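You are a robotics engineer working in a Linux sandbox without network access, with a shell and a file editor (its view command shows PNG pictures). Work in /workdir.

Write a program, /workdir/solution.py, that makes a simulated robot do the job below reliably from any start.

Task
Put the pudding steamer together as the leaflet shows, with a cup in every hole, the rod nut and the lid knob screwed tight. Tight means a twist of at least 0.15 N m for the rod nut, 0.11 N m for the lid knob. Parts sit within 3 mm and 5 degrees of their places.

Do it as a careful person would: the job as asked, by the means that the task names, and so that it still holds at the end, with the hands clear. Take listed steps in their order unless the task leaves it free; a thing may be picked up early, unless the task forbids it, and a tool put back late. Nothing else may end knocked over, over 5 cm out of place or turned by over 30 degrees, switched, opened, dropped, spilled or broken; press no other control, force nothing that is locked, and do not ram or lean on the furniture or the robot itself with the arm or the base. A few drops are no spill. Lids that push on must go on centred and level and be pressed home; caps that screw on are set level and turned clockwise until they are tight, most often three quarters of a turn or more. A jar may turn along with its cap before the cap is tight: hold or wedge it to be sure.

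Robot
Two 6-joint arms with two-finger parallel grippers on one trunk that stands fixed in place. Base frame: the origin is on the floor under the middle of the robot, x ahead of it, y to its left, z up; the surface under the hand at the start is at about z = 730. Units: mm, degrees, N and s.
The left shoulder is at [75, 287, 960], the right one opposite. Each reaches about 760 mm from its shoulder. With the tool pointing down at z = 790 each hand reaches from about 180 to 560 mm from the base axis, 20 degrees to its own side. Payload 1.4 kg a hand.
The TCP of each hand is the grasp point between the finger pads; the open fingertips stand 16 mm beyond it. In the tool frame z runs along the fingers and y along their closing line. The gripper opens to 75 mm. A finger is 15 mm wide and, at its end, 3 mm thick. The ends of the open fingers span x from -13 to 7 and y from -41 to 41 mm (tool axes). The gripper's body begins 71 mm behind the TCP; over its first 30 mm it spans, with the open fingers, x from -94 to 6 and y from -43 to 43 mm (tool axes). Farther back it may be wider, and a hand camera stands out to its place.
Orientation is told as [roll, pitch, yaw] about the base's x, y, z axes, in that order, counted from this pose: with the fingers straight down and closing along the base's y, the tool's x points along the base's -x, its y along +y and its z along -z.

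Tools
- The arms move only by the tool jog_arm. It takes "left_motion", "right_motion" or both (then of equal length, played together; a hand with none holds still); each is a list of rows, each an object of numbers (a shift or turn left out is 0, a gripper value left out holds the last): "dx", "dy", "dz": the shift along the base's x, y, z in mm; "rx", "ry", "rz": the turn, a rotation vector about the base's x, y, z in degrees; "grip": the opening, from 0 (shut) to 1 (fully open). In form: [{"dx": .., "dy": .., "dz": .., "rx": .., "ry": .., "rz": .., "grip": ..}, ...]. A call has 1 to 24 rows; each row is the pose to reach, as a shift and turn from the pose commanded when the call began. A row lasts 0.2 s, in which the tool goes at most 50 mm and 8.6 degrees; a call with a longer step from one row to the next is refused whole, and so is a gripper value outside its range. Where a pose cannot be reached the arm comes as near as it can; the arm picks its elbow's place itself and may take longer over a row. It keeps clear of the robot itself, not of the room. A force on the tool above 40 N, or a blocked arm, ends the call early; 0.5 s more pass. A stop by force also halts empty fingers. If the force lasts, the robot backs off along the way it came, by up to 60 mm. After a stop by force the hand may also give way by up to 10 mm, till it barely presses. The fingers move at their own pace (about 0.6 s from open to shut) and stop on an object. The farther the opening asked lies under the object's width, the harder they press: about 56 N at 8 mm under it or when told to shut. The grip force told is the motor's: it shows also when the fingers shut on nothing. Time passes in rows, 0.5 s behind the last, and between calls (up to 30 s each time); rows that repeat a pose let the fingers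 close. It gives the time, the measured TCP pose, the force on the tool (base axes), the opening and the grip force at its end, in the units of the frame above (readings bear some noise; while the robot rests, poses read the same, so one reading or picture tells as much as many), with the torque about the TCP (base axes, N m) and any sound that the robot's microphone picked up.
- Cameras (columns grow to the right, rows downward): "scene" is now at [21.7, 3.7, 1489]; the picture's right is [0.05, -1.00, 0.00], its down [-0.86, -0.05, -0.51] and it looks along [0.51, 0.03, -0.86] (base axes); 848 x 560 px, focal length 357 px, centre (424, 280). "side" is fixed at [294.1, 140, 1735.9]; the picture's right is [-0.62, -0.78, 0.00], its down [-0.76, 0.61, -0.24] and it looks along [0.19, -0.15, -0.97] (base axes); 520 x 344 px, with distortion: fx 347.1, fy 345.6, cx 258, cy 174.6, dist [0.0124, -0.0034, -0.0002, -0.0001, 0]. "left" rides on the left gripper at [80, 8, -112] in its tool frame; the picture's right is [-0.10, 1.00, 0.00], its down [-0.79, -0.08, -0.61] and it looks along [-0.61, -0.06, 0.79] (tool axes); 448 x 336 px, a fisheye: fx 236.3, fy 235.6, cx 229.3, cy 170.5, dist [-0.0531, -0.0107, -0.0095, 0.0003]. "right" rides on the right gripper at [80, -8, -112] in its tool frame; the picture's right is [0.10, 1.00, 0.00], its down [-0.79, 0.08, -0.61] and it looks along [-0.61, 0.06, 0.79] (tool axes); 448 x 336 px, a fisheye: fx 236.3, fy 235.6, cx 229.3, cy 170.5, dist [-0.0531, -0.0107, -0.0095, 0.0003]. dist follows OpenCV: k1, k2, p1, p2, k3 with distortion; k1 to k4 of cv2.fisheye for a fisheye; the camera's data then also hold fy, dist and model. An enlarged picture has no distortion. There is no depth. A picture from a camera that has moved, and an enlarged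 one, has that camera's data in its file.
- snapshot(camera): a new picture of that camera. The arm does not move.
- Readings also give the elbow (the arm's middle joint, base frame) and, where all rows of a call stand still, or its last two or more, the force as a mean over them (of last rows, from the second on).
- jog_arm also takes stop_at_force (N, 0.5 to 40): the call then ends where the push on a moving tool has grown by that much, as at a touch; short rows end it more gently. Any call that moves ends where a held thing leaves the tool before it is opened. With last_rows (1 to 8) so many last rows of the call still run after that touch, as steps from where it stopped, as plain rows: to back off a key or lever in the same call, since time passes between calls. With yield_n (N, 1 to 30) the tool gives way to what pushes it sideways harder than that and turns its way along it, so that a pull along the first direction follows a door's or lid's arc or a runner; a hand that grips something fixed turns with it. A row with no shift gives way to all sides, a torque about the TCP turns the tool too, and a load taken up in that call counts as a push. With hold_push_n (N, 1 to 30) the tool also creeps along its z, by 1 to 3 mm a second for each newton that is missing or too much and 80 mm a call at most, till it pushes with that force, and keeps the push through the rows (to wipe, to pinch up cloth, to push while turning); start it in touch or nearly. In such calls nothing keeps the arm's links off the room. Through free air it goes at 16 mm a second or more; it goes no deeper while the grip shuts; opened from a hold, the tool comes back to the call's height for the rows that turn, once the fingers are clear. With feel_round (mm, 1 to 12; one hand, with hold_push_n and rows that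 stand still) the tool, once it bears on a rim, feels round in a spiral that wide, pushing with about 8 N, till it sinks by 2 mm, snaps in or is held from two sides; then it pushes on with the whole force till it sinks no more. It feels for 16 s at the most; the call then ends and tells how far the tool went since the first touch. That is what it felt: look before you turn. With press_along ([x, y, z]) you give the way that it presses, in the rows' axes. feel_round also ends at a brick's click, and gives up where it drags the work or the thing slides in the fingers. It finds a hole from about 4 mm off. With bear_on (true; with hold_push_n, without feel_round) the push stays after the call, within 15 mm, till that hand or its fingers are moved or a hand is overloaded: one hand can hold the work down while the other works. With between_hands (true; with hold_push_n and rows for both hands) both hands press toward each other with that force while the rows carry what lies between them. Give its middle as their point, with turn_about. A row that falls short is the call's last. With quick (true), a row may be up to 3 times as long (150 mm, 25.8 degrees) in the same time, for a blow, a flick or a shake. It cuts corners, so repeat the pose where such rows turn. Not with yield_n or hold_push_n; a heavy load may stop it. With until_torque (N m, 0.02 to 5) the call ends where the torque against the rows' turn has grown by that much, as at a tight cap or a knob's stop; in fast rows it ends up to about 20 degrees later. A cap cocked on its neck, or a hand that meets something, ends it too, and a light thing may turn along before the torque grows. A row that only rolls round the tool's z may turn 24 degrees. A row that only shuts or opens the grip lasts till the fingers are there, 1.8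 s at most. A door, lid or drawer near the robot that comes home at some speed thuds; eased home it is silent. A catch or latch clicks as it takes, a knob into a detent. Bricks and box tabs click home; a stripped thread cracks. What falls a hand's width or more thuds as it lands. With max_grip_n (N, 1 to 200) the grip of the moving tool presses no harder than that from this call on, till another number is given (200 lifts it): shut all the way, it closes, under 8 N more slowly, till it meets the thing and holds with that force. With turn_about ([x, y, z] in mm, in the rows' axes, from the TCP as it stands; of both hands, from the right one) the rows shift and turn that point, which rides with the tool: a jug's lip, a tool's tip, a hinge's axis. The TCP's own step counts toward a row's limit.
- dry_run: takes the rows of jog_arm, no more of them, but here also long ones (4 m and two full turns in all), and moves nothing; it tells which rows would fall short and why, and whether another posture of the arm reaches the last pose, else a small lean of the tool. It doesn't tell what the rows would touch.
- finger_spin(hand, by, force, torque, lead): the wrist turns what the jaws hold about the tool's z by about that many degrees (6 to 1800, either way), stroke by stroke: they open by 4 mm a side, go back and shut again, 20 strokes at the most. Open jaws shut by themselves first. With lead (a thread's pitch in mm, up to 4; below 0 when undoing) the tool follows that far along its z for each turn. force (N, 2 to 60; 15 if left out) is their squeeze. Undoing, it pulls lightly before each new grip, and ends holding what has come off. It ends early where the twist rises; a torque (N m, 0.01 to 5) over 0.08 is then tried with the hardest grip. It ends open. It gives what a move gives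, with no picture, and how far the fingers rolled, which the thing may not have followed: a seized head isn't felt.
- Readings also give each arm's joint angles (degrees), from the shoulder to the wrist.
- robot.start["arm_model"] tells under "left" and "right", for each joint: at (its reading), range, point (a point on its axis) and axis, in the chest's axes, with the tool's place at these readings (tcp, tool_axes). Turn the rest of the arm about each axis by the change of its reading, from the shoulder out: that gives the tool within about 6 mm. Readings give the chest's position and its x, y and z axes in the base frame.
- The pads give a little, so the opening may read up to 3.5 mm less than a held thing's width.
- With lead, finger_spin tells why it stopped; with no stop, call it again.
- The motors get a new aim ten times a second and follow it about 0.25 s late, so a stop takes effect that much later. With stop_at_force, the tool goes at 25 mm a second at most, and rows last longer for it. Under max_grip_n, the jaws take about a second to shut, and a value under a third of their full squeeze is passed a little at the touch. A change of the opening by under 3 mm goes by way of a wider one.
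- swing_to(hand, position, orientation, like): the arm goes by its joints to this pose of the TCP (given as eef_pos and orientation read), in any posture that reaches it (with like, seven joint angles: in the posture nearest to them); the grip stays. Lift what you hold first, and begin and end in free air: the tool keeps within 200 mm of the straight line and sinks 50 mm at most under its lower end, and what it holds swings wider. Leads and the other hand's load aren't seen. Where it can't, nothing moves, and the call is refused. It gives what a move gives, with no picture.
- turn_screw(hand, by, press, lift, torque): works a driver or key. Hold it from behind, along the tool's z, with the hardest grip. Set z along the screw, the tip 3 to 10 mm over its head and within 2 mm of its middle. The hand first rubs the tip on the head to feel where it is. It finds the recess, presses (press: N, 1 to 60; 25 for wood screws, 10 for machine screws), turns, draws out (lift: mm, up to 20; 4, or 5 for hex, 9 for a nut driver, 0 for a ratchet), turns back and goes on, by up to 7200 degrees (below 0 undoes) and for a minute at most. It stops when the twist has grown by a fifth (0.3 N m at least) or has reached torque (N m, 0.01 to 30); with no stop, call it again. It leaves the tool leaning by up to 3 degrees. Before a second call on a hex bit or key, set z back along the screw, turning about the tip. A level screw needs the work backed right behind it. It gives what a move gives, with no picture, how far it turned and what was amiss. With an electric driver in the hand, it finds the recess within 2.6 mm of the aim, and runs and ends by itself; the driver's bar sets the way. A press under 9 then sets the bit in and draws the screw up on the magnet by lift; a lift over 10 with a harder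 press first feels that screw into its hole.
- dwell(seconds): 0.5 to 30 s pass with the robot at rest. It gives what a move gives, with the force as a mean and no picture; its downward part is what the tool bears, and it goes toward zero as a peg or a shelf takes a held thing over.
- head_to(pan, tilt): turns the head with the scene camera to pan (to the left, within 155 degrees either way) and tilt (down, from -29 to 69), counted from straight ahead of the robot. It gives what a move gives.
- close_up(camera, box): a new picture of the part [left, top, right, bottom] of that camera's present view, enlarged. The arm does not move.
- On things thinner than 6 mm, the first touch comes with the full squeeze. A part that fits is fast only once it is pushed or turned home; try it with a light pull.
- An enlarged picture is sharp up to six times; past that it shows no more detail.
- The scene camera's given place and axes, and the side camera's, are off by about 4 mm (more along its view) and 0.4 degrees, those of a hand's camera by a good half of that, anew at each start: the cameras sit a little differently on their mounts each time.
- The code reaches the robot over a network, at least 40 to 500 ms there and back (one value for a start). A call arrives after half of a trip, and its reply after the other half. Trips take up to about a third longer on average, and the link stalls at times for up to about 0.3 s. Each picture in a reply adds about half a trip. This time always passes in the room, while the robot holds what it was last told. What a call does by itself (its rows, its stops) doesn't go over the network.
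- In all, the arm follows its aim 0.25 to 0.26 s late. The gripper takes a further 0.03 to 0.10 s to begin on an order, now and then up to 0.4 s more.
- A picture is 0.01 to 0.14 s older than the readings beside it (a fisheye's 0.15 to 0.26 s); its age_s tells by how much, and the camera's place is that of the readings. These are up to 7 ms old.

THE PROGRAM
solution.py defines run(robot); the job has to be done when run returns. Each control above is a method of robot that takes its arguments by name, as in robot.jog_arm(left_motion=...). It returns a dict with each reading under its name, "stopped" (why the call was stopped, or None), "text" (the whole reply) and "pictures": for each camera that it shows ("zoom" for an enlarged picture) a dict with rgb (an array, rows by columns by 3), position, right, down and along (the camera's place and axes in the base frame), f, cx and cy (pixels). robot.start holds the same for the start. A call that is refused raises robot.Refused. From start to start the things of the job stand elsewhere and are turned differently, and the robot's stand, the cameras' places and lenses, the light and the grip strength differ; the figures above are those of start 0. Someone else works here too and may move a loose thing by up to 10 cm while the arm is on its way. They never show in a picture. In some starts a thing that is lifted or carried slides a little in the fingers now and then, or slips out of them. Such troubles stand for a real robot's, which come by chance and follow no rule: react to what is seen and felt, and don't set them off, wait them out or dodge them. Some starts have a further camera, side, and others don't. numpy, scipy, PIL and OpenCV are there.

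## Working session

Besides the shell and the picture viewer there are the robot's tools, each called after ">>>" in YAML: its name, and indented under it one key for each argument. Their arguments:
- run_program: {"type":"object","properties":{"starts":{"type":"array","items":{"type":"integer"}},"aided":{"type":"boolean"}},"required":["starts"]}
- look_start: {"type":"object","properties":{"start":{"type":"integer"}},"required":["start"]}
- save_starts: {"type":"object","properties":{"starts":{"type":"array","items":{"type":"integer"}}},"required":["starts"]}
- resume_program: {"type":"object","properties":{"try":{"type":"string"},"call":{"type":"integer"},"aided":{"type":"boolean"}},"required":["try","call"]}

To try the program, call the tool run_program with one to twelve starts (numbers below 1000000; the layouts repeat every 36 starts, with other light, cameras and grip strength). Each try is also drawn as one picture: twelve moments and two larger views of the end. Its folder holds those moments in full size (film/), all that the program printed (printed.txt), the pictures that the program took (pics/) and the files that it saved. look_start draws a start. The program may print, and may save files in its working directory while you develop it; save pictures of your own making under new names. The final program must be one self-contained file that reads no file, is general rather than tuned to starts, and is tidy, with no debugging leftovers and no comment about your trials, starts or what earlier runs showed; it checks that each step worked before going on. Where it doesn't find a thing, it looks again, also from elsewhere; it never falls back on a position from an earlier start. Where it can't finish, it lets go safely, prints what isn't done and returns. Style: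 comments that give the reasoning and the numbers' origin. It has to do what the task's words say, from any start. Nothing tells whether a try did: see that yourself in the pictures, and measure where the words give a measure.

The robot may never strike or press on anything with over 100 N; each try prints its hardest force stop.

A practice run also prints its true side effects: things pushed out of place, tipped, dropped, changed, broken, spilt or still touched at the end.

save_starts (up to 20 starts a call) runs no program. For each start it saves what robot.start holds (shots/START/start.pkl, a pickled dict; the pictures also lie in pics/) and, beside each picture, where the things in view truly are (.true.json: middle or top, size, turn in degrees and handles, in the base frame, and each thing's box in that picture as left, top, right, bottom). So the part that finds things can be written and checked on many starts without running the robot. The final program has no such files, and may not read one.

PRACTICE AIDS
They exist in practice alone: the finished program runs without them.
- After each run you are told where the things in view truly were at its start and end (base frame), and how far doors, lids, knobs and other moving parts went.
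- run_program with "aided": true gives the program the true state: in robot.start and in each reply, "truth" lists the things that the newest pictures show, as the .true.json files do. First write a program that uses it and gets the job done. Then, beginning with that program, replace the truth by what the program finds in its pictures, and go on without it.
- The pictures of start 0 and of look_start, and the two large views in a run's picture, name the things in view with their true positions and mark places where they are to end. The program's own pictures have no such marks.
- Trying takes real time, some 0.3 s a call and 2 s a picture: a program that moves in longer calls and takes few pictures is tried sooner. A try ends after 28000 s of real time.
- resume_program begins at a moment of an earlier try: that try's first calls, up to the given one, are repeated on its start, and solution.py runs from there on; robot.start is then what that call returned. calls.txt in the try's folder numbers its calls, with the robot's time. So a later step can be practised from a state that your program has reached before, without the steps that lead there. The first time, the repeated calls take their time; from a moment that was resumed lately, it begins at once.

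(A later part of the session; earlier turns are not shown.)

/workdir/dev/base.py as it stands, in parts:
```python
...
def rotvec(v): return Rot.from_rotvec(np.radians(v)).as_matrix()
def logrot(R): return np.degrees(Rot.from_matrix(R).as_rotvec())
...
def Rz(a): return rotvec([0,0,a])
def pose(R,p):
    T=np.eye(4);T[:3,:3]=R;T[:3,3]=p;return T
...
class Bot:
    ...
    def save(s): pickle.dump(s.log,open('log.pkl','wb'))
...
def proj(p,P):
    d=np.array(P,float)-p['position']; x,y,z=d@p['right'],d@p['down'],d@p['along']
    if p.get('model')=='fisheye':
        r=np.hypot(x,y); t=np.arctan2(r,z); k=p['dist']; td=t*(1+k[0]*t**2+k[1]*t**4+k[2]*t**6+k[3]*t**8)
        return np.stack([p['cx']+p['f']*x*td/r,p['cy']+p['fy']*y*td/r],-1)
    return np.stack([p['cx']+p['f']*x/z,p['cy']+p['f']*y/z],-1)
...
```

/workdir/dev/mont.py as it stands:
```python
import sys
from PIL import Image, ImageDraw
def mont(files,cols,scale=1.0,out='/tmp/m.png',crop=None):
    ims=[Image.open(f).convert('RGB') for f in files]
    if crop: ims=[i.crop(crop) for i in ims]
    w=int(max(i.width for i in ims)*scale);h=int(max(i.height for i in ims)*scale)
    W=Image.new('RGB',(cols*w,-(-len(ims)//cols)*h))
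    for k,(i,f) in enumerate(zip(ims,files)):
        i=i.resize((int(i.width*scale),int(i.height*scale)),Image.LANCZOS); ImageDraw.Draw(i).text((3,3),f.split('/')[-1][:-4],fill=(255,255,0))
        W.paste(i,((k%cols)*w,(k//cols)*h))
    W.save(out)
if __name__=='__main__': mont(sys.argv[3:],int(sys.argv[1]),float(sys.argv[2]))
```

>>> run_program:
  starts: [0,6]
  aided: true

```text
start 0: the program ran to its end; ended at 280 s after 202 calls; force stops 0; side effects: none; picture: runs/004_start0/film.png
truly, at the start (base frame, mm): steamer pan middle [621.0, -61.0, 765.0], turned 178.0 degrees; footed tier middle [423.0, -10.0, 788.0], turned -90.0 degrees; spacer tube middle [430.0, -191.0, 762.0], turned -92.0 degrees; flat tier middle [562.0, -254.0, 750.0], turned -173.0 degrees; pudding cup middle [372.0, 271.0, 758.0], turned -7.0 degrees; pudding cup middle [349.0, 188.0, 758.0], turned 81.0 degrees; pudding cup middle [382.0, 101.0, 758.0], turned 90.0 degrees; pudding cup middle [463.0, 263.0, 758.0], turned 90.0 degrees; pudding cup middle [463.0, 182.0, 758.0], turned 90.0 degrees; pudding cup middle [463.0, 101.0, 758.0], turned 90.0 degrees; domed lid middle [603.0, 194.0, 791.0], turned -103.0 degrees; rod nut middle [319.0, -340.0, 739.0], turned 82.0 degrees; lid knob middle [676.0, -188.0, 756.0], turned -136.0 degrees; steamer board middle [515.0, -20.0, 741.0], turned -90.0 degrees; folded maroon t-shirt middle [535.0, -473.0, 761.0], turned -89.0 degrees; folded grey t-shirt middle [543.0, -468.0, 740.0], turned -91.0 degrees
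truly, at the end (base frame, mm): steamer pan middle [621.0, -61.0, 765.0], turned 178.0 degrees; footed tier middle [423.0, -10.0, 788.0], turned -90.0 degrees; spacer tube middle [430.0, -191.0, 762.0], turned -92.0 degrees; flat tier middle [562.0, -254.0, 750.0], turned -173.0 degrees; pudding cup middle [372.0, 271.0, 758.0], turned -7.0 degrees; pudding cup middle [349.0, 188.0, 758.0], turned 81.0 degrees; pudding cup middle [382.0, 101.0, 758.0], turned 90.0 degrees; pudding cup middle [463.0, 263.0, 758.0], turned 90.0 degrees; pudding cup middle [463.0, 182.0, 758.0], turned 90.0 degrees; pudding cup middle [463.0, 101.0, 758.0], turned 90.0 degrees; domed lid middle [603.0, 194.0, 791.0], turned -103.0 degrees; rod nut middle [319.0, -340.0, 739.0], turned 82.0 degrees; lid knob middle [676.0, -188.0, 756.0], turned -136.0 degrees; green t-shirt middle [486.0, 440.0, 760.0], its own corners (two of the hem, then the upper outer ends) [[507.0, 485.0, 736.0], [473.0, 433.0, 761.0], [575.0, 529.0, 736.0], [403.0, 470.0, 735.0]], the middle of its top edge [583.0, 360.0, 737.0], 20% lying open; folded maroon t-shirt middle [535.0, -473.0, 761.0], turned -89.0 degrees; folded grey t-shirt middle [543.0, -468.0, 740.0], turned -91.0 degrees
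93.74 47.85 80.08 21.11] [-0.2   0.25 -0.04  0.25  0.12  0.29] [0.8, 1.6, 1.0]
right 13 [27.14 43.37 59.27 54.14 94.45 -1.25] [-0.04 -0.17 -0.27  0.16 -0.25 -0.05] [-3.5, -2.1, -1.9]
right 14 [37.19 38.95 64.1  75.72 94.5   5.99] [-0.09  0.55 -0.2  -0.22 -0.   -0.09] [3.5, 1.7, 0.2]
right 15 [ 5.94 20.55 92.79 50.47 80.01 51.87] [-0.04  0.55 -0.69  0.83  0.49 -0.37] [-0.1, 0.9, 1.0]
right 16 [ 37.16  14.79 106.13  41.95  87.52  18.85] [-0.26  0.21 -0.23  0.35 -0.42 -0.05] [1.7, 1.1, 0.3]
right 17 [13.84 31.72 83.86 33.71 79.07 49.44] [-0.04 -0.42  0.54 -0.11  0.33 -0.14] [2.4, -0.4, 0.3]
right 18 [ 13.83  -4.21 127.97  31.01  94.16   9.2 ] [-0.43  0.51 -0.27 -0.11 -0.56 -0.1 ] [2.2, 0.8, 0.7]
right 19 [ 5.12 44.93 62.73 71.13 85.51 17.53] [-0.02 -0.33  0.57 -0.43  0.29 -0.33] [-3.5, -0.9, -0.5]
right 20 [  6.09   4.3  117.36  35.21  79.61 -18.37] [-0.29  0.8  -0.36 -0.01  0.19  0.07] [2.4, 0.4, -0.2]
right 21 [ 59.33  17.29 102.28  44.68  94.97 -68.76] [-0.03 -0.59  0.62 -0.48 -0.27  0.06] [0.5, 1.1, 0.4]
right 22 [ 23.35   0.34 116.41  32.06  78.79  15.73] [ 0.05  0.46 -0.21  0.04  0.21 -0.13] [1.0, 0.5, 0.8]
right 23 [ 37.67   5.06 120.32  29.63  90.05  76.6 ] [-0.07 -0.26 -0.22  0.37 -0.15  0.  ] [-0.3, -0.3, 1.0]
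right 24 [34.29 43.33 53.14 75.81 85.97 -3.48] [ 0.11 -0.13 -0.04  0.09  0.23  0.38] [-1.6, -0.3, -0.7]
right 25 [ 18.39  59.68  30.17  75.85  91.8  -69.55] [ 0.11  0.02 -0.57  0.25 -0.1   0.15] [3.4, 2.1, 0.3]
right 26 [37.39 18.55 94.04 54.99 87.85 -0.8 ] [-0.09  0.75 -1.04  0.61  0.15 -0.1 ] [2.3, 1.4, 0.1]
right 27 [ 11.79  16.54 103.91  41.16  82.57  65.45] [ 0.11  0.36 -0.11  0.24  0.33 -0.05] [2.5, 0.1, 0.2]
right 28 [ 17.53  -3.12 117.73  32.04 103.64 -12.81] [-0.03  0.32 -0.33  0.46 -0.14  0.21] [0.8, 0.5, -0.9]
right 29 [ 12.16  -1.88 123.61  37.67  90.8   51.63] [ 0.04 -0.12 -0.41  0.13  0.3  -0.33] [-0.4, 0.7, 0.1]
right 30 [36.69 58.61 28.68 76.01 89.64 16.2 ] [ 0.01 -0.81  1.42 -0.61  0.16  0.1 ] [3.3, 1.7, -0.4]
right 31 [ 2.96 20.65 96.34 49.37 79.11 44.44] [-0.16  0.45 -0.34  0.13  0.19 -0.14] [2.7, 0.7, 0.6]
right 32 [  7.59  34.3   74.31  37.14  85.46 -19.68] [-0.39 -0.1  -0.31  0.26 -0.26  0.18] [-1.7, -0.5, -0.3]
right 33 [44.26 18.96 96.84 30.95 93.51 64.46] [-0.16  0.24 -0.04  0.05 -0.51 -0.36] [1.2, 1.0, 0.8]
right 34 [ 37.86  11.72  97.71  58.74 100.48  19.91] [-0.16  0.28  0.09 -0.44 -0.28 -0.11] [1.3, 2.4, 0.7]
right 35 [ 34.34  11.71 103.85  51.55  89.7  -57.1 ] [ 0.06 -0.11 -0.05  0.05  0.3  -0.1 ] [0.9, 0.9, 0.2]

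start 6: the program ran to its end; ended at 242 s after 202 calls; force stops 0; side effects: none; picture: runs/004_start6/film.png
truly, at the start (base frame, mm): steamer pan middle [590.0, -20.0, 765.0], turned -90.0 degrees; footed tier middle [423.0, -10.0, 788.0], turned -90.0 degrees; spacer tube middle [491.0, -286.0, 762.0], turned 110.0 degrees; flat tier middle [590.0, -242.0, 750.0], turned -90.0 degrees; pudding cup middle [348.0, 275.0, 758.0], turned 136.0 degrees; pudding cup middle [382.0, 182.0, 758.0], turned 90.0 degrees; pudding cup middle [382.0, 101.0, 758.0], turned 90.0 degrees; pudding cup middle [463.0, 263.0, 758.0], turned 90.0 degrees; pudding cup middle [463.0, 182.0, 758.0], turned 90.0 degrees; pudding cup middle [463.0, 101.0, 758.0], turned 90.0 degrees; domed lid middle [595.0, 202.0, 791.0], turned 90.0 degrees; rod nut middle [469.0, -150.0, 751.0], turned -100.0 degrees; lid knob middle [374.0, -167.0, 756.0], turned 168.0 degrees; steamer board middle [515.0, -20.0, 741.0], turned -90.0 degrees; green t-shirt middle [486.0, 440.0, 760.0], its own corners (two of the hem, then the upper outer ends) [[507.0, 485.0, 736.0], [472.0, 433.0, 761.0], [575.0, 529.0, 736.0], [403.0, 470.0, 735.0]], the middle of its top edge [583.0, 360.0, 737.0], 20% lying open; folded maroon t-shirt middle [535.0, -473.0, 761.0], turned -89.0 degrees
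truly, at the end (base frame, mm): steamer pan middle [590.0, -20.0, 765.0], turned -90.0 degrees; footed tier middle [423.0, -10.0, 788.0], turned -90.0 degrees; spacer tube middle [491.0, -286.0, 762.0], turned 110.0 degrees; flat tier middle [590.0, -242.0, 750.0], turned -90.0 degrees; pudding cup middle [348.0, 275.0, 758.0], turned 136.0 degrees; pudding cup middle [382.0, 182.0, 758.0], turned 90.0 degrees; pudding cup middle [382.0, 101.0, 758.0], turned 90.0 degrees; pudding cup middle [463.0, 263.0, 758.0], turned 90.0 degrees; pudding cup middle [463.0, 182.0, 758.0], turned 90.0 degrees; pudding cup middle [463.0, 101.0, 758.0], turned 90.0 degrees; domed lid middle [595.0, 202.0, 791.0], turned 90.0 degrees; rod nut middle [469.0, -150.0, 751.0], turned -100.0 degrees; lid knob middle [374.0, -167.0, 756.0], turned 168.0 degrees; green t-shirt middle [486.0, 440.0, 760.0], its own corners (two of the hem, then the upper outer ends) [[507.0, 485.0, 736.0], [472.0, 433.0, 761.0], [575.0, 529.0, 736.0], [403.0, 470.0, 735.0]], the middle of its top edge [583.0, 360.0, 737.0], 20% lying open; folded maroon t-shirt middle [535.0, -473.0, 761.0], turned -89.0 degrees; folded grey t-shirt middle [543.0, -468.0, 740.0], turned -91.0 degrees
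 80.08 21.11] [ 0.    0.55 -0.44  0.55  0.32  0.39] [1.9, 1.8, 0.6]
right 13 [27.14 43.37 59.27 54.14 94.45 -1.25] [ 0.06  0.33 -0.97  0.36 -0.25  0.05] [-3.5, -1.4, -1.1]
right 14 [37.19 38.95 64.1  75.72 94.5   5.99] [-0.09  0.85 -0.2  -0.62 -0.    0.01] [1.1, 0.3, 0.4]
right 15 [ 5.94 20.55 92.79 50.47 80.01 51.87] [ 0.16  0.45 -0.49  0.53  0.29 -0.27] [3.8, 1.7, 0.1]
right 16 [ 37.16  14.79 106.13  41.95  87.52  18.85] [ 0.04  0.11 -0.03  0.35 -0.12  0.35] [1.1, 0.3, 0.9]
right 17 [13.84 31.72 83.86 33.71 79.07 49.44] [ 0.16 -0.02 -0.76  0.89  0.43 -0.04] [2.3, 0.8, 0.6]
right 18 [ 13.83  -4.21 127.97  31.01  94.16   9.2 ] [-0.23  0.41 -0.27  0.29 -0.26 -0.1 ] [1.3, 0.7, 0.1]
right 19 [ 5.12 44.93 62.73 71.13 85.51 17.53] [ 0.08  0.07  0.07 -0.73  0.09 -0.33] [-0.3, 0.6, 0.4]
right 20 [  6.09   4.3  117.36  35.21  79.61 -18.37] [ 0.11  0.8  -0.46  0.09  0.39  0.17] [1.9, -0.3, 0.3]
right 21 [ 59.33  17.29 102.28  44.68  94.97 -68.76] [ 0.07 -0.09 -0.08  0.02 -0.27  0.36] [-0.7, -2.9, -1.4]
right 22 [ 23.35   0.34 116.41  32.06  78.79  15.73] [ 0.05  0.46 -0.31  0.44  0.01 -0.23] [0.7, 0.1, 0.2]
right 23 [ 37.67   5.06 120.32  29.63  90.05  76.6 ] [-0.17 -0.16 -0.12  0.27 -0.35 -0.2 ] [-1.4, -1.7, -0.4]
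right 24 [34.29 43.33 53.14 75.81 85.97 -3.48] [ 0.01 -0.33  0.06 -0.21  0.13  0.18] [-1.9, -1.1, -0.6]
right 25 [ 18.39  59.68  30.17  75.85  91.8  -69.55] [ 0.11 -0.78  1.53 -1.05 -0.2   0.35] [-3.8, -1.2, -1.1]
right 26 [37.39 18.55 94.04 54.99 87.85 -0.8 ] [-0.39  0.55 -1.04  0.41  0.05 -0.3 ] [2.4, 1.9, 0.6]
right 27 [ 11.79  16.54 103.91  41.16  82.57  65.45] [-0.09  0.36 -0.21  0.44  0.03 -0.45] [-1.7, 0.5, -0.3]
right 28 [ 17.53  -3.12 117.73  32.04 103.64 -12.81] [-0.23  0.72 -0.73  0.46 -0.44  0.21] [0.8, 0.5, -0.3]
right 29 [ 12.16  -1.88 123.61  37.67  90.8   51.63] [ 0.04  0.18 -0.51 -0.27  0.3  -0.43] [2.2, -0.3, 0.2]
right 30 [36.69 58.61 28.68 76.01 89.64 16.2 ] [ 0.01 -1.81  1.62 -2.01  0.16  0.3 ] [0.9, 0.3, 0.1]
right 31 [ 2.96 20.65 96.34 49.37 79.11 44.44] [-0.06  0.65 -0.94  0.63  0.49 -0.24] [-0.8, -0.1, -0.4]
right 32 [  7.59  34.3   74.31  37.14  85.46 -19.68] [ 0.01 -0.3   0.39  0.16 -0.16  0.08] [-2.6, -0.5, -0.2]
right 33 [44.26 18.96 96.84 30.95 93.51 64.46] [ 0.04  0.34  0.06  0.25 -0.21 -0.06] [1.7, 1.3, -0.6]
right 34 [ 37.86  11.72  97.71  58.74 100.48  19.91] [-0.06  0.38 -0.11 -0.04 -0.28  0.29] [1.3, 2.0, -0.8]
right 35 [ 34.34  11.71 103.85  51.55  89.7  -57.1 ] [ 0.16  0.19 -0.45  0.25  0.5   0.3 ] [-0.3, -0.4, 0.4]
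```

```bash
cd /workdir; ls runs; head -40 runs/004_start0/printed.txt
```

```text
002_start0
003_start0
004_start0
004_start6
left 0 [  6.68  12.91 112.18  22.04  85.59  -5.61] [ 0.12 -0.11  0.22 -0.34  0.41  0.11] [1.0, 0.1, 1.3]
left 1 [ 16.26  18.05  98.48  50.46  82.44 -20.41] [-0.06 -0.05  0.02 -0.26  0.26  0.01] [0.8, 0.3, 0.7]
left 2 [39.21 35.23 66.28 72.29 89.39 25.93] [-0.11 -0.83  0.92 -0.39 -0.39 -0.13] [-3.0, 2.3, -1.0]
left 3 [33.83 33.79 75.95 44.1  90.18 79.21] [-0.03  0.51 -0.05  0.2  -0.38 -0.21] [2.3, -0.4, 1.9]
left 4 [35.86 22.19 91.48 68.78 92.88 19.96] [ 0.24  0.11 -0.08 -0.08 -0.48  0.54] [-1.1, 1.5, -0.6]
left 5 [28.92 54.25 32.49 77.9  89.19 46.88] [ 0.38  1.25 -3.29  1.6   0.51 -0.08] [-4.5, 2.7, -1.3]
left 6 [ 12.08  -6.33 122.11  38.55  80.88  12.06] [ 0.22  0.03  0.29 -0.35  0.32  0.44] [0.5, -0.3, 0.1]
left 7 [51.61 22.49 86.89 41.65 99.32 -2.38] [ 0.09 -0.49  0.31 -0.15 -0.52  0.28] [-1.6, 2.1, -1.7]
left 8 [51.17 36.63 67.43 52.58 98.18 -9.7 ] [ 0.23 -0.53  0.27 -0.08  0.22  0.5 ] [-2.2, 2.9, -1.4]
left 9 [ 23.26  -3.39 119.29  30.95  81.11  -6.47] [ 0.54  0.29 -0.49  0.45  0.69  0.17] [2.0, -1.3, 1.5]
left 10 [ 32.28  -0.76 120.69  36.2   94.05  -1.93] [ 0.02 -0.34 -0.39  0.   -0.05 -0.17] [0.2, 0.4, 0.0]
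left 11 [ 14.17  38.61  60.97  70.79  89.32 -24.37] [ 0.13  0.09 -0.67  0.31  0.18  0.17] [-3.1, 1.0, -0.4]
left 12 [45.06 33.29 76.69 62.58 86.01  2.68] [-0.06  0.21  0.21 -0.18  0.19 -0.08] [1.6, -1.8, 0.3]
left 13 [ 7.1  47.19 50.55 56.82 90.05 79.56] [ 0.1  -0.39  0.05  0.28 -0.35 -0.36] [-2.5, -0.4, -1.5]
left 14 [ 23.43  52.54  47.01  65.91  84.25 -22.06] [-0.13 -0.34 -0.11 -0.11  0.15  0.16] [1.4, -0.4, -0.2]
left 15 [ 21.98  15.28 107.27  31.91  93.47 -64.02] [ 0.02  0.52 -0.27 -0.11 -0.17  0.22] [3.3, -0.3, -0.1]
left 16 [ 33.33   9.58 113.94  28.07  85.57  24.38] [-0.13  0.62 -0.24 -0.07  0.23 -0.18] [2.0, -0.9, 1.0]
left 17 [10.95 38.13 66.59 68.19 87.1  81.77] [ 0.15 -0.23  0.21 -0.19 -0.2  -0.17] [3.3, 0.7, 1.3]
left 18 [ 10.6    9.14 102.31  59.28  93.22  -4.75] [ 0.3   0.66 -0.41  0.42 -0.22  0.25] [1.6, 0.0, 1.3]
left 19 [ 36.78  28.8   90.13  47.76 101.38 -35.01] [-0.18 -0.4   0.67 -0.16 -0.38  0.11] [-2.4, 2.0, -0.2]
left 20 [ 22.2   40.06  70.54  38.56  79.16 -13.78] [ 0.1  -0.06 -0.14  0.34  0.04 -0.32] [0.1, -0.2, 1.0]
left 21 [17.53 22.5  96.9  47.76 87.31 -5.16] [-0.03  0.5  -0.5  -0.26 -0.41 -0.34] [2.2, -0.1, 0.5]
left 22 [47.47 29.68 77.73 62.25 96.13  7.96] [ 0.03 -0.28 -0.03 -0.25 -0.23 -0.16] [-1.3, 0.7, -0.1]
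left 23 [  7.43 -14.36 130.45  37.96  88.97  19.  ] [ 0.87  0.26 -0.45  0.34  0.93  0.5 ] [0.6, -1.3, 1.3]
left 24 [44.14 19.72 91.69 51.54 81.38 21.36] [-0.04 -0.32 -0.09 -0.14  0.42 -0.16] [-1.4, 0.5, -0.2]
left 25 [ 39.85   2.54 123.6   29.86  87.81 -68.  ] [ 0.15  0.36 -0.2   0.24 -0.31  0.2 ] [0.5, -1.3, 0.4]
left 26 [46.63 22.63 94.66 46.31 88.05 24.16] [-0.13 -0.23  0.14 -0.11 -0.05 -0.26] [-1.4, 1.7, -0.7]
left 27 [ 19.12  41.52  66.51  44.54 102.65 -88.1 ] [ 0.28 -0.12 -0.21  0.56 -0.15  0.6 ] [-3.4, 1.5, 0.2]
left 28 [ 40.87  15.79 105.51  39.76  85.04 -14.63] [ 0.13  0.31  0.29 -0.46  0.46  0.13] [1.0, -0.6, -1.2]
left 29 [ 51.73  25.39  86.26  47.71  94.63 -86.61] [-0.13 -0.09 -0.16  0.19 -0.13  0.31] [-2.6, 1.9, -0.5]
left 30 [ 19.15  29.6   84.25  55.94  80.16 -26.39] [ 0.05 -0.3   0.15 -0.14  0.34 -0.01] [-1.2, 0.4, -0.3]
left 31 [ 42.72   1.08 124.66  23.68  89.58 -90.19] [-0.12  0.32 -0.26  0.22 -0.38  0.29] [1.1, -0.2, 0.5]
left 32 [ 42.42   5.13 117.3   27.56  89.62 -22.91] [ 0.18 -0.33  0.2  -0.36 -0.12 -0.09] [-0.2, -0.9, -0.1]
left 33 [ 16.35  24.32 100.18  27.91  93.96  79.63] [ 0.15 -0.42  0.32 -0.01 -0.16 -0.23] [-0.9, 0.7, -0.4]
left 34 [  5.86  26.44  87.92  40.63  80.71 -21.32] [ 0.04 -0.34  0.58 -0.53  0.09  0.22] [-2.3, -0.1, -1.4]
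left 35 [26.8  19.17 93.14 52.81 87.86 12.8 ] [-0.1   0.53 -0.34 -0.41 -0.26 -0.5 ] [0.6, -1.5, -0.2]
right 0 [31.98 36.26 74.18 36.72 86.71 -5.59] [-0.28 -0.26 -0.08  0.58 -0.21 -0.31] [-2.4, -0.5, 1.0]
right 1 [43.26 37.31 74.33 69.47 80.37 89.81] [-0.16 -0.41  0.37 -0.47  0.13 -0.31] [-0.3, 0.5, 0.6]
right 2 [ 32.16  26.54  79.05  69.03  94.72 -15.55] [ 0.04 -0.04  0.55 -0.23 -0.22  0.05] [1.6, 0.9, 0.5]
right 3 [44.01 26.9  83.2  54.03 90.71 -7.22] [-0.01 -0.6   0.    0.27  0.19 -0.28] [-1.0, -0.7, 1.0]
```

```bash
cd /workdir; cat > dev/geo1.py <<'EOF'
from base import *
import cv2
def rect(p,c,z,half,res):
    g=np.arange(-half,half+1e-6,res); X,Y=np.meshgrid(g,g,indexing='ij')
    P=np.stack([c[0]-X,c[1]-Y,np.full_like(X,z)],-1); uv=proj(p,P).astype(np.float32)
    return cv2.remap(p['rgb'],uv[...,0],uv[...,1],cv2.INTER_CUBIC)
for run,name,c,z in (('004_start6','z_flat',(590,-242),744),('004_start6','z_footed',(423,-10),767),('004_start0','z_flat',(562,-254),744),('004_start0','z_footed',(423,-10),767)):
    p=pickle.load(open(f'../runs/{run}/{name}.pkl','rb'))
    im=rect(p,c,z,90,.2); g=im[...,0].astype(float)
    hi=np.percentile(g,75); lo=np.percentile(g,20)
    cs,hh=cv2.findContours((g>(hi+lo)/2).astype(np.uint8),cv2.RETR_CCOMP,cv2.CHAIN_APPROX_NONE)
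    out=[]
    for k in cs:
        if len(k)>30:
            (u,v),(a,b_),an=cv2.fitEllipse(k); out.append((90-v*.2,90-u*.2,a*.1,b_*.1))
    out=np.array(sorted(out,key=lambda o:-o[2]))
    big=out[np.argmin(abs(out[:,2]-69))]; print(run,name,big); sc=69/big[2:].mean()
    for o in out:
        d=o[:2]-big[:2]
        if np.hypot(*d)<70: print('  r %.2f ang %.1f  R %.2f %.2f'%(np.hypot(*d)*sc,np.degrees(np.arctan2(d[1],d[0]))%120,o[2]*sc,o[3]*sc),end=';')
    print()
EOF
cd dev; python3 geo1.py; python3 mont.py 4 1 ../runs/004_start6/{left00,left03z,left07z,left22z,right00,right03z,right13z,right26z}.png 2>&1 | tail -1; ls ../runs/004_start6/*z.png | xargs -n1 basename | tr '\n' ' '
```

```text
004_start6 z_flat [10.31 -2.44 69.8  70.14]
  r 0.00 ang 0.0  R 68.83 69.17;  r 40.98 ang 0.1  R 21.88 21.98;  r 41.05 ang 0.1  R 21.88 21.99;  r 41.05 ang 0.4  R 21.82 21.96;  r 10.60 ang 97.2  R 4.58 5.14;  r 5.89 ang 99.6  R 2.89 5.92;  r 29.97 ang 60.2  R 1.85 1.88;  r 30.15 ang 60.1  R 1.85 1.87;  r 55.96 ang 46.2  R 1.85 1.88;  r 56.13 ang 74.0  R 1.84 1.89;  r 29.89 ang 60.3  R 1.84 1.87;  r 55.90 ang 74.3  R 1.84 1.86;  r 43.94 ang 60.2  R 1.84 1.84;  r 56.19 ang 46.2  R 1.83 1.89;  r 58.03 ang 60.2  R 1.83 1.83;  r 44.19 ang 60.1  R 1.82 1.86;  r 56.06 ang 74.3  R 1.81 1.83;  r 58.18 ang 60.1  R 1.81 1.87;  r 43.87 ang 60.2  R 1.81 1.84;  r 57.88 ang 60.2  R 1.80 1.85;  r 55.89 ang 46.1  R 1.79 1.82;
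004_start6 z_footed [ 6.71 -0.18 69.72 70.02]
  r 0.00 ang 0.0  R 68.85 69.15;  r 40.95 ang 0.1  R 21.84 21.90;  r 40.97 ang 0.3  R 21.82 21.89;  r 36.05 ang 119.7  R 20.42 29.56;  r 58.06 ang 60.2  R 1.85 1.85;  r 56.02 ang 74.2  R 1.84 1.86;  r 30.06 ang 60.2  R 1.83 1.88;  r 43.95 ang 60.3  R 1.80 1.83;  r 56.05 ang 46.2  R 1.80 1.86;  r 57.94 ang 60.2  R 1.80 1.80;  r 29.96 ang 60.3  R 1.79 1.83;  r 44.04 ang 60.2  R 1.79 1.88;  r 57.99 ang 60.3  R 1.79 1.84;  r 43.94 ang 60.2  R 1.78 1.80;  r 29.95 ang 60.1  R 1.78 1.83;  r 55.95 ang 46.2  R 1.78 1.87;  r 55.90 ang 74.2  R 1.77 1.82;  r 56.04 ang 74.3  R 1.75 1.82;  r 55.97 ang 46.1  R 1.74 1.79;  r 3.82 ang 104.3  R 0.72 2.13;  r 27.40 ang 110.5  R 0.30 1.73;
004_start0 z_flat [ 0.36  4.15 68.75 69.01]
  r 0.00 ang 0.0  R 68.87 69.13;  r 40.99 ang 36.4  R 21.91 21.96;  r 41.05 ang 36.4  R 21.90 22.00;  r 41.12 ang 36.6  R 21.90 21.94;  r 10.28 ang 95.3  R 4.65 5.13;  r 5.69 ang 95.8  R 3.04 5.71;  r 56.16 ang 82.4  R 1.89 1.92;  r 44.10 ang 96.3  R 1.88 1.90;  r 30.12 ang 96.4  R 1.88 1.91;  r 55.95 ang 82.5  R 1.87 1.89;  r 29.95 ang 96.5  R 1.86 1.89;  r 58.12 ang 96.4  R 1.86 1.94;  r 55.97 ang 110.6  R 1.86 1.87;  r 29.99 ang 96.4  R 1.86 1.88;  r 56.03 ang 82.5  R 1.85 1.91;  r 57.92 ang 96.5  R 1.85 1.88;  r 43.94 ang 96.5  R 1.84 1.89;  r 56.08 ang 110.4  R 1.83 1.89;  r 44.03 ang 96.5  R 1.82 1.88;  r 58.08 ang 96.5  R 1.81 1.92;  r 56.11 ang 110.3  R 1.81 1.95;
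004_start0 z_footed [ 1.19  4.08 68.83 69.07]
  r 0.00 ang 0.0  R 68.88 69.12;  r 41.02 ang 119.7  R 21.87 21.92;  r 40.94 ang 119.8  R 21.86 21.93;  r 36.82 ang 118.9  R 20.41 30.63;  r 36.11 ang 119.0  R 4.06 7.57;  r 58.05 ang 59.8  R 1.87 1.88;  r 29.98 ang 59.8  R 1.86 1.87;  r 55.95 ang 73.8  R 1.85 1.86;  r 56.05 ang 73.8  R 1.85 1.89;  r 29.99 ang 59.7  R 1.84 1.85;  r 55.95 ang 45.8  R 1.84 1.89;  r 56.02 ang 45.9  R 1.83 1.88;  r 44.02 ang 59.8  R 1.82 1.89;  r 43.99 ang 59.7  R 1.82 1.87;  r 43.95 ang 59.8  R 1.82 1.87;  r 30.04 ang 59.8  R 1.81 1.96;  r 58.01 ang 59.8  R 1.81 1.84;  r 55.99 ang 73.7  R 1.81 1.84;  r 57.96 ang 59.8  R 1.80 1.86;  r 56.01 ang 45.8  R 1.80 1.84;  r 3.81 ang 103.2  R 0.68 2.51;
FileNotFoundError: [Errno 2] No such file or directory: '../runs/004_start6/left03z.png'
left01z.png left02z.png left04z.png left06z.png left09z.png left10z.png left11z.png left12z.png left14z.png left15z.png left16z.png left18z.png left19z.png left21z.png left22z.png left23z.png left24z.png left25z.png left26z.png left28z.png left30z.png left31z.png left32z.png left35z.png right01z.png right02z.png right03z.png right04z.png right06z.png right07z.png right12z.png right14z.png right16z.png right20z.png right22z.png right23z.png right24z.png right25z.png right26z.png right33z.png right34z.png right35z.png 
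```

```bash
cd /workdir/dev; cat > fit0.py <<'EOF'
from base import *
import cv2
from scipy.ndimage import map_coordinates
def camT(p):
    U,_,Vt=np.linalg.svd(np.array([p['right'],p['down'],p['along']]).T); return pose(U@Vt,p['position'])
def pj(p,C):
    x,y,z=C[...,0],C[...,1],C[...,2]
    if p.get('model')=='fisheye':
        r=np.hypot(x,y)+1e-9; t=np.arctan2(r,z); k=p['dist']; td=t*(1+k[0]*t**2+k[1]*t**4+k[2]*t**6+k[3]*t**8)
        td=np.where(t>1.15,9,td)
        return np.stack([p['cx']+p['f']*x*td/r,p['cy']+p['fy']*y*td/r],-1)
    z=np.maximum(z,1)
    return np.stack([p['cx']+p['f']*x/z,p['cy']+p['f']*y/z],-1)
def circle(c,r,n,sign):
    a=np.arange(n)*2*np.pi/n; e=np.stack([np.cos(a),np.sin(a),0*a],1)
    return np.concatenate([np.array(c)+r*e,np.stack([-e[:,1],e[:,0],0*a],1),sign*e],1)
def tier(z,small=True):
    out=[circle([0,0,z],69,90,-1)]
    for k in range(3):
        a=np.radians(120*k); out.append(circle([41*np.cos(a),41*np.sin(a),z],22,30,1))
        if small:
          for r,d in ((30,60),(44,60),(58,60),(56,46),(56,74)):
            b=a+np.radians(d); out.append(circle([r*np.cos(b),r*np.sin(b),z],2,6,1))
    return np.concatenate(out)
def move(T,E): return np.concatenate([E[:,:3]@T[:3,:3].T+T[:3,3],E[:,3:6]@T[:3,:3].T,E[:,6:9]@T[:3,:3].T],1)
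def rectangle(a,b,z):
    out=[]
    for (P,Q,n) in (([-a,-b],[a,-b],[0,-1]),([-a,b],[a,b],[0,1]),([-a,-b],[-a,b],[-1,0]),([a,-b],[a,b],[1,0])):
        P,Q=np.array(P,float),np.array(Q,float); L=np.linalg.norm(Q-P)
        for t in np.linspace(.03,.97,int(L/10)): out.append(np.r_[P+t*(Q-P),z,(Q-P)/L,0,n,0])
    return np.array(out)
def normals(p,E):
    uv=pj(p,E[:,:3]); t=pj(p,E[:,:3]+.1*E[:,3:6])-uv; b=pj(p,E[:,:3]+.1*E[:,6:9])-uv
    n=np.stack([-t[:,1],t[:,0]],1); n/=np.linalg.norm(n,axis=1)[:,None]+1e-12; n*=np.sign((n*b).sum(1))[:,None]
    return uv,n
def samp(im,uv): return cv2.remap(im,uv[...,0].astype(np.float32),uv[...,1].astype(np.float32),cv2.INTER_LINEAR,borderMode=cv2.BORDER_CONSTANT)
def grads(p,s):
    g=cv2.GaussianBlur(p['rgb'][...,0].astype(np.float32),(0,0),s); return np.dstack([cv2.Scharr(g,cv2.CV_32F,1,0),cv2.Scharr(g,cv2.CV_32F,0,1)])/32
def coarse(p,E,T,span=7):
    G=grads(p,2.0); G=G/(np.linalg.norm(G,axis=2,keepdims=True)+4); Ec=move(np.linalg.inv(T),E); uv,n=normals(p,Ec)
    g=np.arange(-span,span+.1,1.); W=np.array(np.meshgrid(g,g,g)).reshape(3,-1).T; Rs=Rot.from_rotvec(np.radians(W)).as_matrix()
    piv=np.array([0,0,100.])
    sc=(samp(G,pj(p,np.einsum('kij,nj->kni',Rs,Ec[:,:3]-piv)+piv))*n).sum((1,2)); R=Rs[sc.argmax()]
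    return T@np.linalg.inv(pose(R,piv-R@piv))
def refine(p,E,T,ws=(8,6,4,3,2,2,1.5,1.5)):
    G=grads(p,.8); H,Wd=G.shape[:2]
    for w in ws:
        Ec=move(np.linalg.inv(T),E); uv,n=normals(p,Ec)
        ins=(uv[:,0]>3)&(uv[:,0]<Wd-4)&(uv[:,1]>3)&(uv[:,1]<H-4); Ec,uv,n=Ec[ins],uv[ins],n[ins]
        s=np.arange(-w,w+.01,.25); g=(samp(G,uv[:,None]+s[None,:,None]*n[:,None])*n[:,None]).sum(2)
        k=g.argmax(1); good=(k>0)&(k<len(s)-1)&(g.max(1)>6); k=np.clip(k,1,len(s)-2); i=np.arange(len(k))
        a,b,c=g[i,k-1],g[i,k],g[i,k+1]; d=s[k]+.25*.5*(a-c)/(a-2*b+c-1e-9)
        J=[]
        for j in range(6):
            e=np.zeros(6);e[j]=.01; J.append(((pj(p,Ec[:,:3]@rotvec(e[3:]).T+e[:3])-uv)*n).sum(1)/.01)
        J=np.array(J).T; x=np.zeros(6)
        for it in range(5):
            r=d-J@x; sc=max(.3,w/2/(1+it*.5)); wt=good/(1+(r/sc)**2)**2
            A=J.T@(J*wt[:,None])+np.eye(6)*1e-3; x=np.linalg.solve(A,J.T@(wt*np.where(good,d,0)))
        T=T@np.linalg.inv(pose(rotvec(x[3:]),x[:3]))
    r=d-J@x; inl=good&(abs(r)<.8)
    return T,inl.sum(),len(r),np.sqrt(np.mean(r[inl]**2)),np.linalg.inv(A)*.3**2
def scene_edges(truth,zf=25):
    out=[]
    for t in truth:
        if 'yaw' not in t: continue
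        T=pose(Rz(t['yaw']),[t['centre'][0],t['centre'][1],742]); n=t['name']
        if n=='footed tier': out.append(move(T@pose(Rz(90),[0,0,0]),tier(zf,False)))
        if n=='flat tier': out.append(move(T@pose(Rz(90),[0,0,0]),tier(2,False)))
        if n=='steamer board': out.append(move(T,rectangle(320,170,0)))
        if n=='steamer pan': out.append(move(T,circle([0,0,46],81,60,-1)))
        if n=='pudding cup': out.append(move(T,circle([0,0,32],24,20,-1)))
    return np.concatenate(out)
def draw(p,E,T,sc=2):
    im=cv2.resize(p['rgb'],None,fx=sc,fy=sc,interpolation=cv2.INTER_CUBIC)
    for u,v in pj(p,move(np.linalg.inv(T),E)[:,:3]):
        if abs(u)<5000 and abs(v)<5000: cv2.circle(im,(int((u+.5)*sc*16-8),int((v+.5)*sc*16-8)),12,(255,0,0),-1,cv2.LINE_AA,4)
    return im
if __name__=='__main__':
    import sys
    from PIL import Image
    for run in sys.argv[1:]:
        D=f'../runs/{run}/'; truth=pickle.load(open(D+'scene.pkl','rb'))['truth']; E=scene_edges(truth); res={}; ims=[]
        for h in ('left','right'):
            for n in range(36):
                p=pickle.load(open(D+f'{h}{n:02d}.pkl','rb')); T0=camT(p)
                T,ni,na,rms,C=refine(p,E,coarse(p,E,T0))
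                Tt=T@np.linalg.inv(T0)@p['read'][h]; R=p['read'][h]
                res[h,n]=dict(T=Tt,read=R,q=p['q'][h],ni=ni,C=C,cam=T,cam0=T0)
                if n<12 and run==sys.argv[1]: print(h,n,ni,na,'%.2f'%rms,p['q'][h].round(),Tt[:3,3]-R[:3,3],logrot(Tt[:3,:3]@R[:3,:3].T),logrot(R[:3,:3].T@Tt[:3,:3]))
                if n in (0,3): ims.append(draw(p,E,T))
        pickle.dump(res,open(D+'res.pkl','wb'))
    Image.fromarray(np.vstack([np.hstack(ims[:2]),np.hstack(ims[2:])])).save('/tmp/m.png')
EOF
time python3 fit0.py 004_start6 004_start0
```

```text
left 0 313 508 0.38 [  6.  13. 112.  22.  86.  -6.] [-0.74 -0.96 -3.55] [0.34 0.85 1.48] [-0.92  0.89 -1.18]
left 1 175 520 0.34 [ 16.  18.  99.  50.  83. -20.] [ 1.51  2.89 -1.94] [1.23 0.98 1.08] [-0.67  1.48 -0.99]
left 2 231 540 0.38 [39. 35. 66. 72. 89. 25.] [ 1.06  4.94 -5.32] [1.45 0.18 1.51] [-1.51  0.42 -1.4 ]
left 3 361 498 0.39 [34. 34. 76. 44. 90. 79.] [-0.21  4.24 -7.77] [1.17 0.88 1.33] [-1.55 -0.73 -0.99]
left 4 173 540 0.37 [36. 23. 91. 69. 92. 20.] [ 4.58  1.88 -3.15] [1.87 0.06 0.76] [-1.76  0.61 -0.77]
left 5 318 419 0.39 [29. 54. 32. 78. 89. 46.] [-2.53  2.55 -6.58] [1.44 0.1  1.3 ] [-1.61 -0.57 -0.92]
left 6 350 540 0.41 [ 12.  -6. 122.  39.  81.  12.] [-1.37 -0.01 -4.45] [0.75 1.04 1.55] [-1.31  0.72 -1.35]
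left 7 272 388 0.40 [52. 22. 87. 41. 99. -2.] [ 1.72  5.43 -7.5 ] [1.31 0.31 1.62] [-1.24  1.43 -0.93]
left 8 269 363 0.39 [ 51.  36.  68.  52.  98. -10.] [ 0.92  6.14 -3.08] [1.68 0.56 1.5 ] [-0.86  1.98 -0.86]
left 9 320 511 0.43 [ 24.  -3. 119.  31.  82.  -6.] [-1.76  1.98 -6.42] [1.03 1.01 1.37] [-1.05  1.33 -1.05]
left 10 208 526 0.40 [ 32.  -0. 120.  36.  94.  -2.] [ 2.04  4.28 -5.02] [0.64 1.04 1.76] [-0.67  1.35 -1.52]
left 11 213 520 0.35 [ 15.  38.  62.  70.  90. -24.] [-6.05  1.01 -1.75] [1.02 0.21 1.65] [-0.92  0.91 -1.46]
right 0 192 342 0.32 [32. 36. 74. 37. 87. -6.] [-0.19 -9.35 -5.66] [-3.04  0.55  3.25] [-0.03  2.28 -3.86]
right 1 163 540 0.40 [43. 37. 74. 69. 81. 90.] [ 2.99 -4.47 -0.15] [-1.68  0.4   3.8 ] [ 2.05 -0.98 -3.5 ]
right 2 308 540 0.40 [ 32.  27.  79.  69.  95. -15.] [ 3.59 -5.03  1.89] [-1.63  2.74  3.95] [-1.18  2.64 -4.17]
right 3 284 510 0.39 [44. 27. 83. 54. 91. -8.] [ 5.11 -9.47 -1.94] [-2.85  1.44  3.78] [-0.39  2.91 -3.98]
right 4 325 534 0.40 [ 18.  -4. 127.  25.  89.  10.] [-3.08 -1.67 -4.72] [-2.8   1.71  3.26] [ 0.59  2.5  -3.85]
right 5 296 453 0.37 [ 26.   4. 118.  38.  87.  84.] [-0.7  -4.48 -3.3 ] [-2.53  1.79  3.74] [ 2.91  0.17 -3.9 ]
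right 6 312 540 0.38 [ 39.  12. 104.  43.  93.  -8.] [ 2.91 -7.4  -2.18] [-3.06  1.55  3.41] [-0.3   2.93 -3.84]
right 7 166 334 0.35 [ 49.  18.  98.  53. 100. -83.] [ 7.14 -7.62 -2.96] [-2.72  1.94  4.15] [-2.64 -0.13 -4.62]
right 8 327 503 0.39 [ 12.  24.  94.  30.  84. -29.] [-0.86 -2.78 -3.23] [-2.65  2.08  3.52] [-1.5   2.59 -3.85]
right 9 307 483 0.38 [ 29.   8. 113.  39.  93.  75.] [-1.73 -4.29 -4.3 ] [-2.53  1.82  3.7 ] [ 2.51  0.69 -4.07]
right 10 352 516 0.38 [ 21.  13. 108.  24.  92.  12.] [-3.54 -3.98 -5.47] [-3.12  1.58  3.29] [ 0.57  2.42 -4.11]
right 11 311 446 0.41 [27. 39. 58. 81. 88. 86.] [-2.46 -5.84 -0.49] [-0.68  1.14  3.67] [ 1.45  0.17 -3.62]
real	0m31.230s
user	0m28.116s
sys	0m2.852s
```

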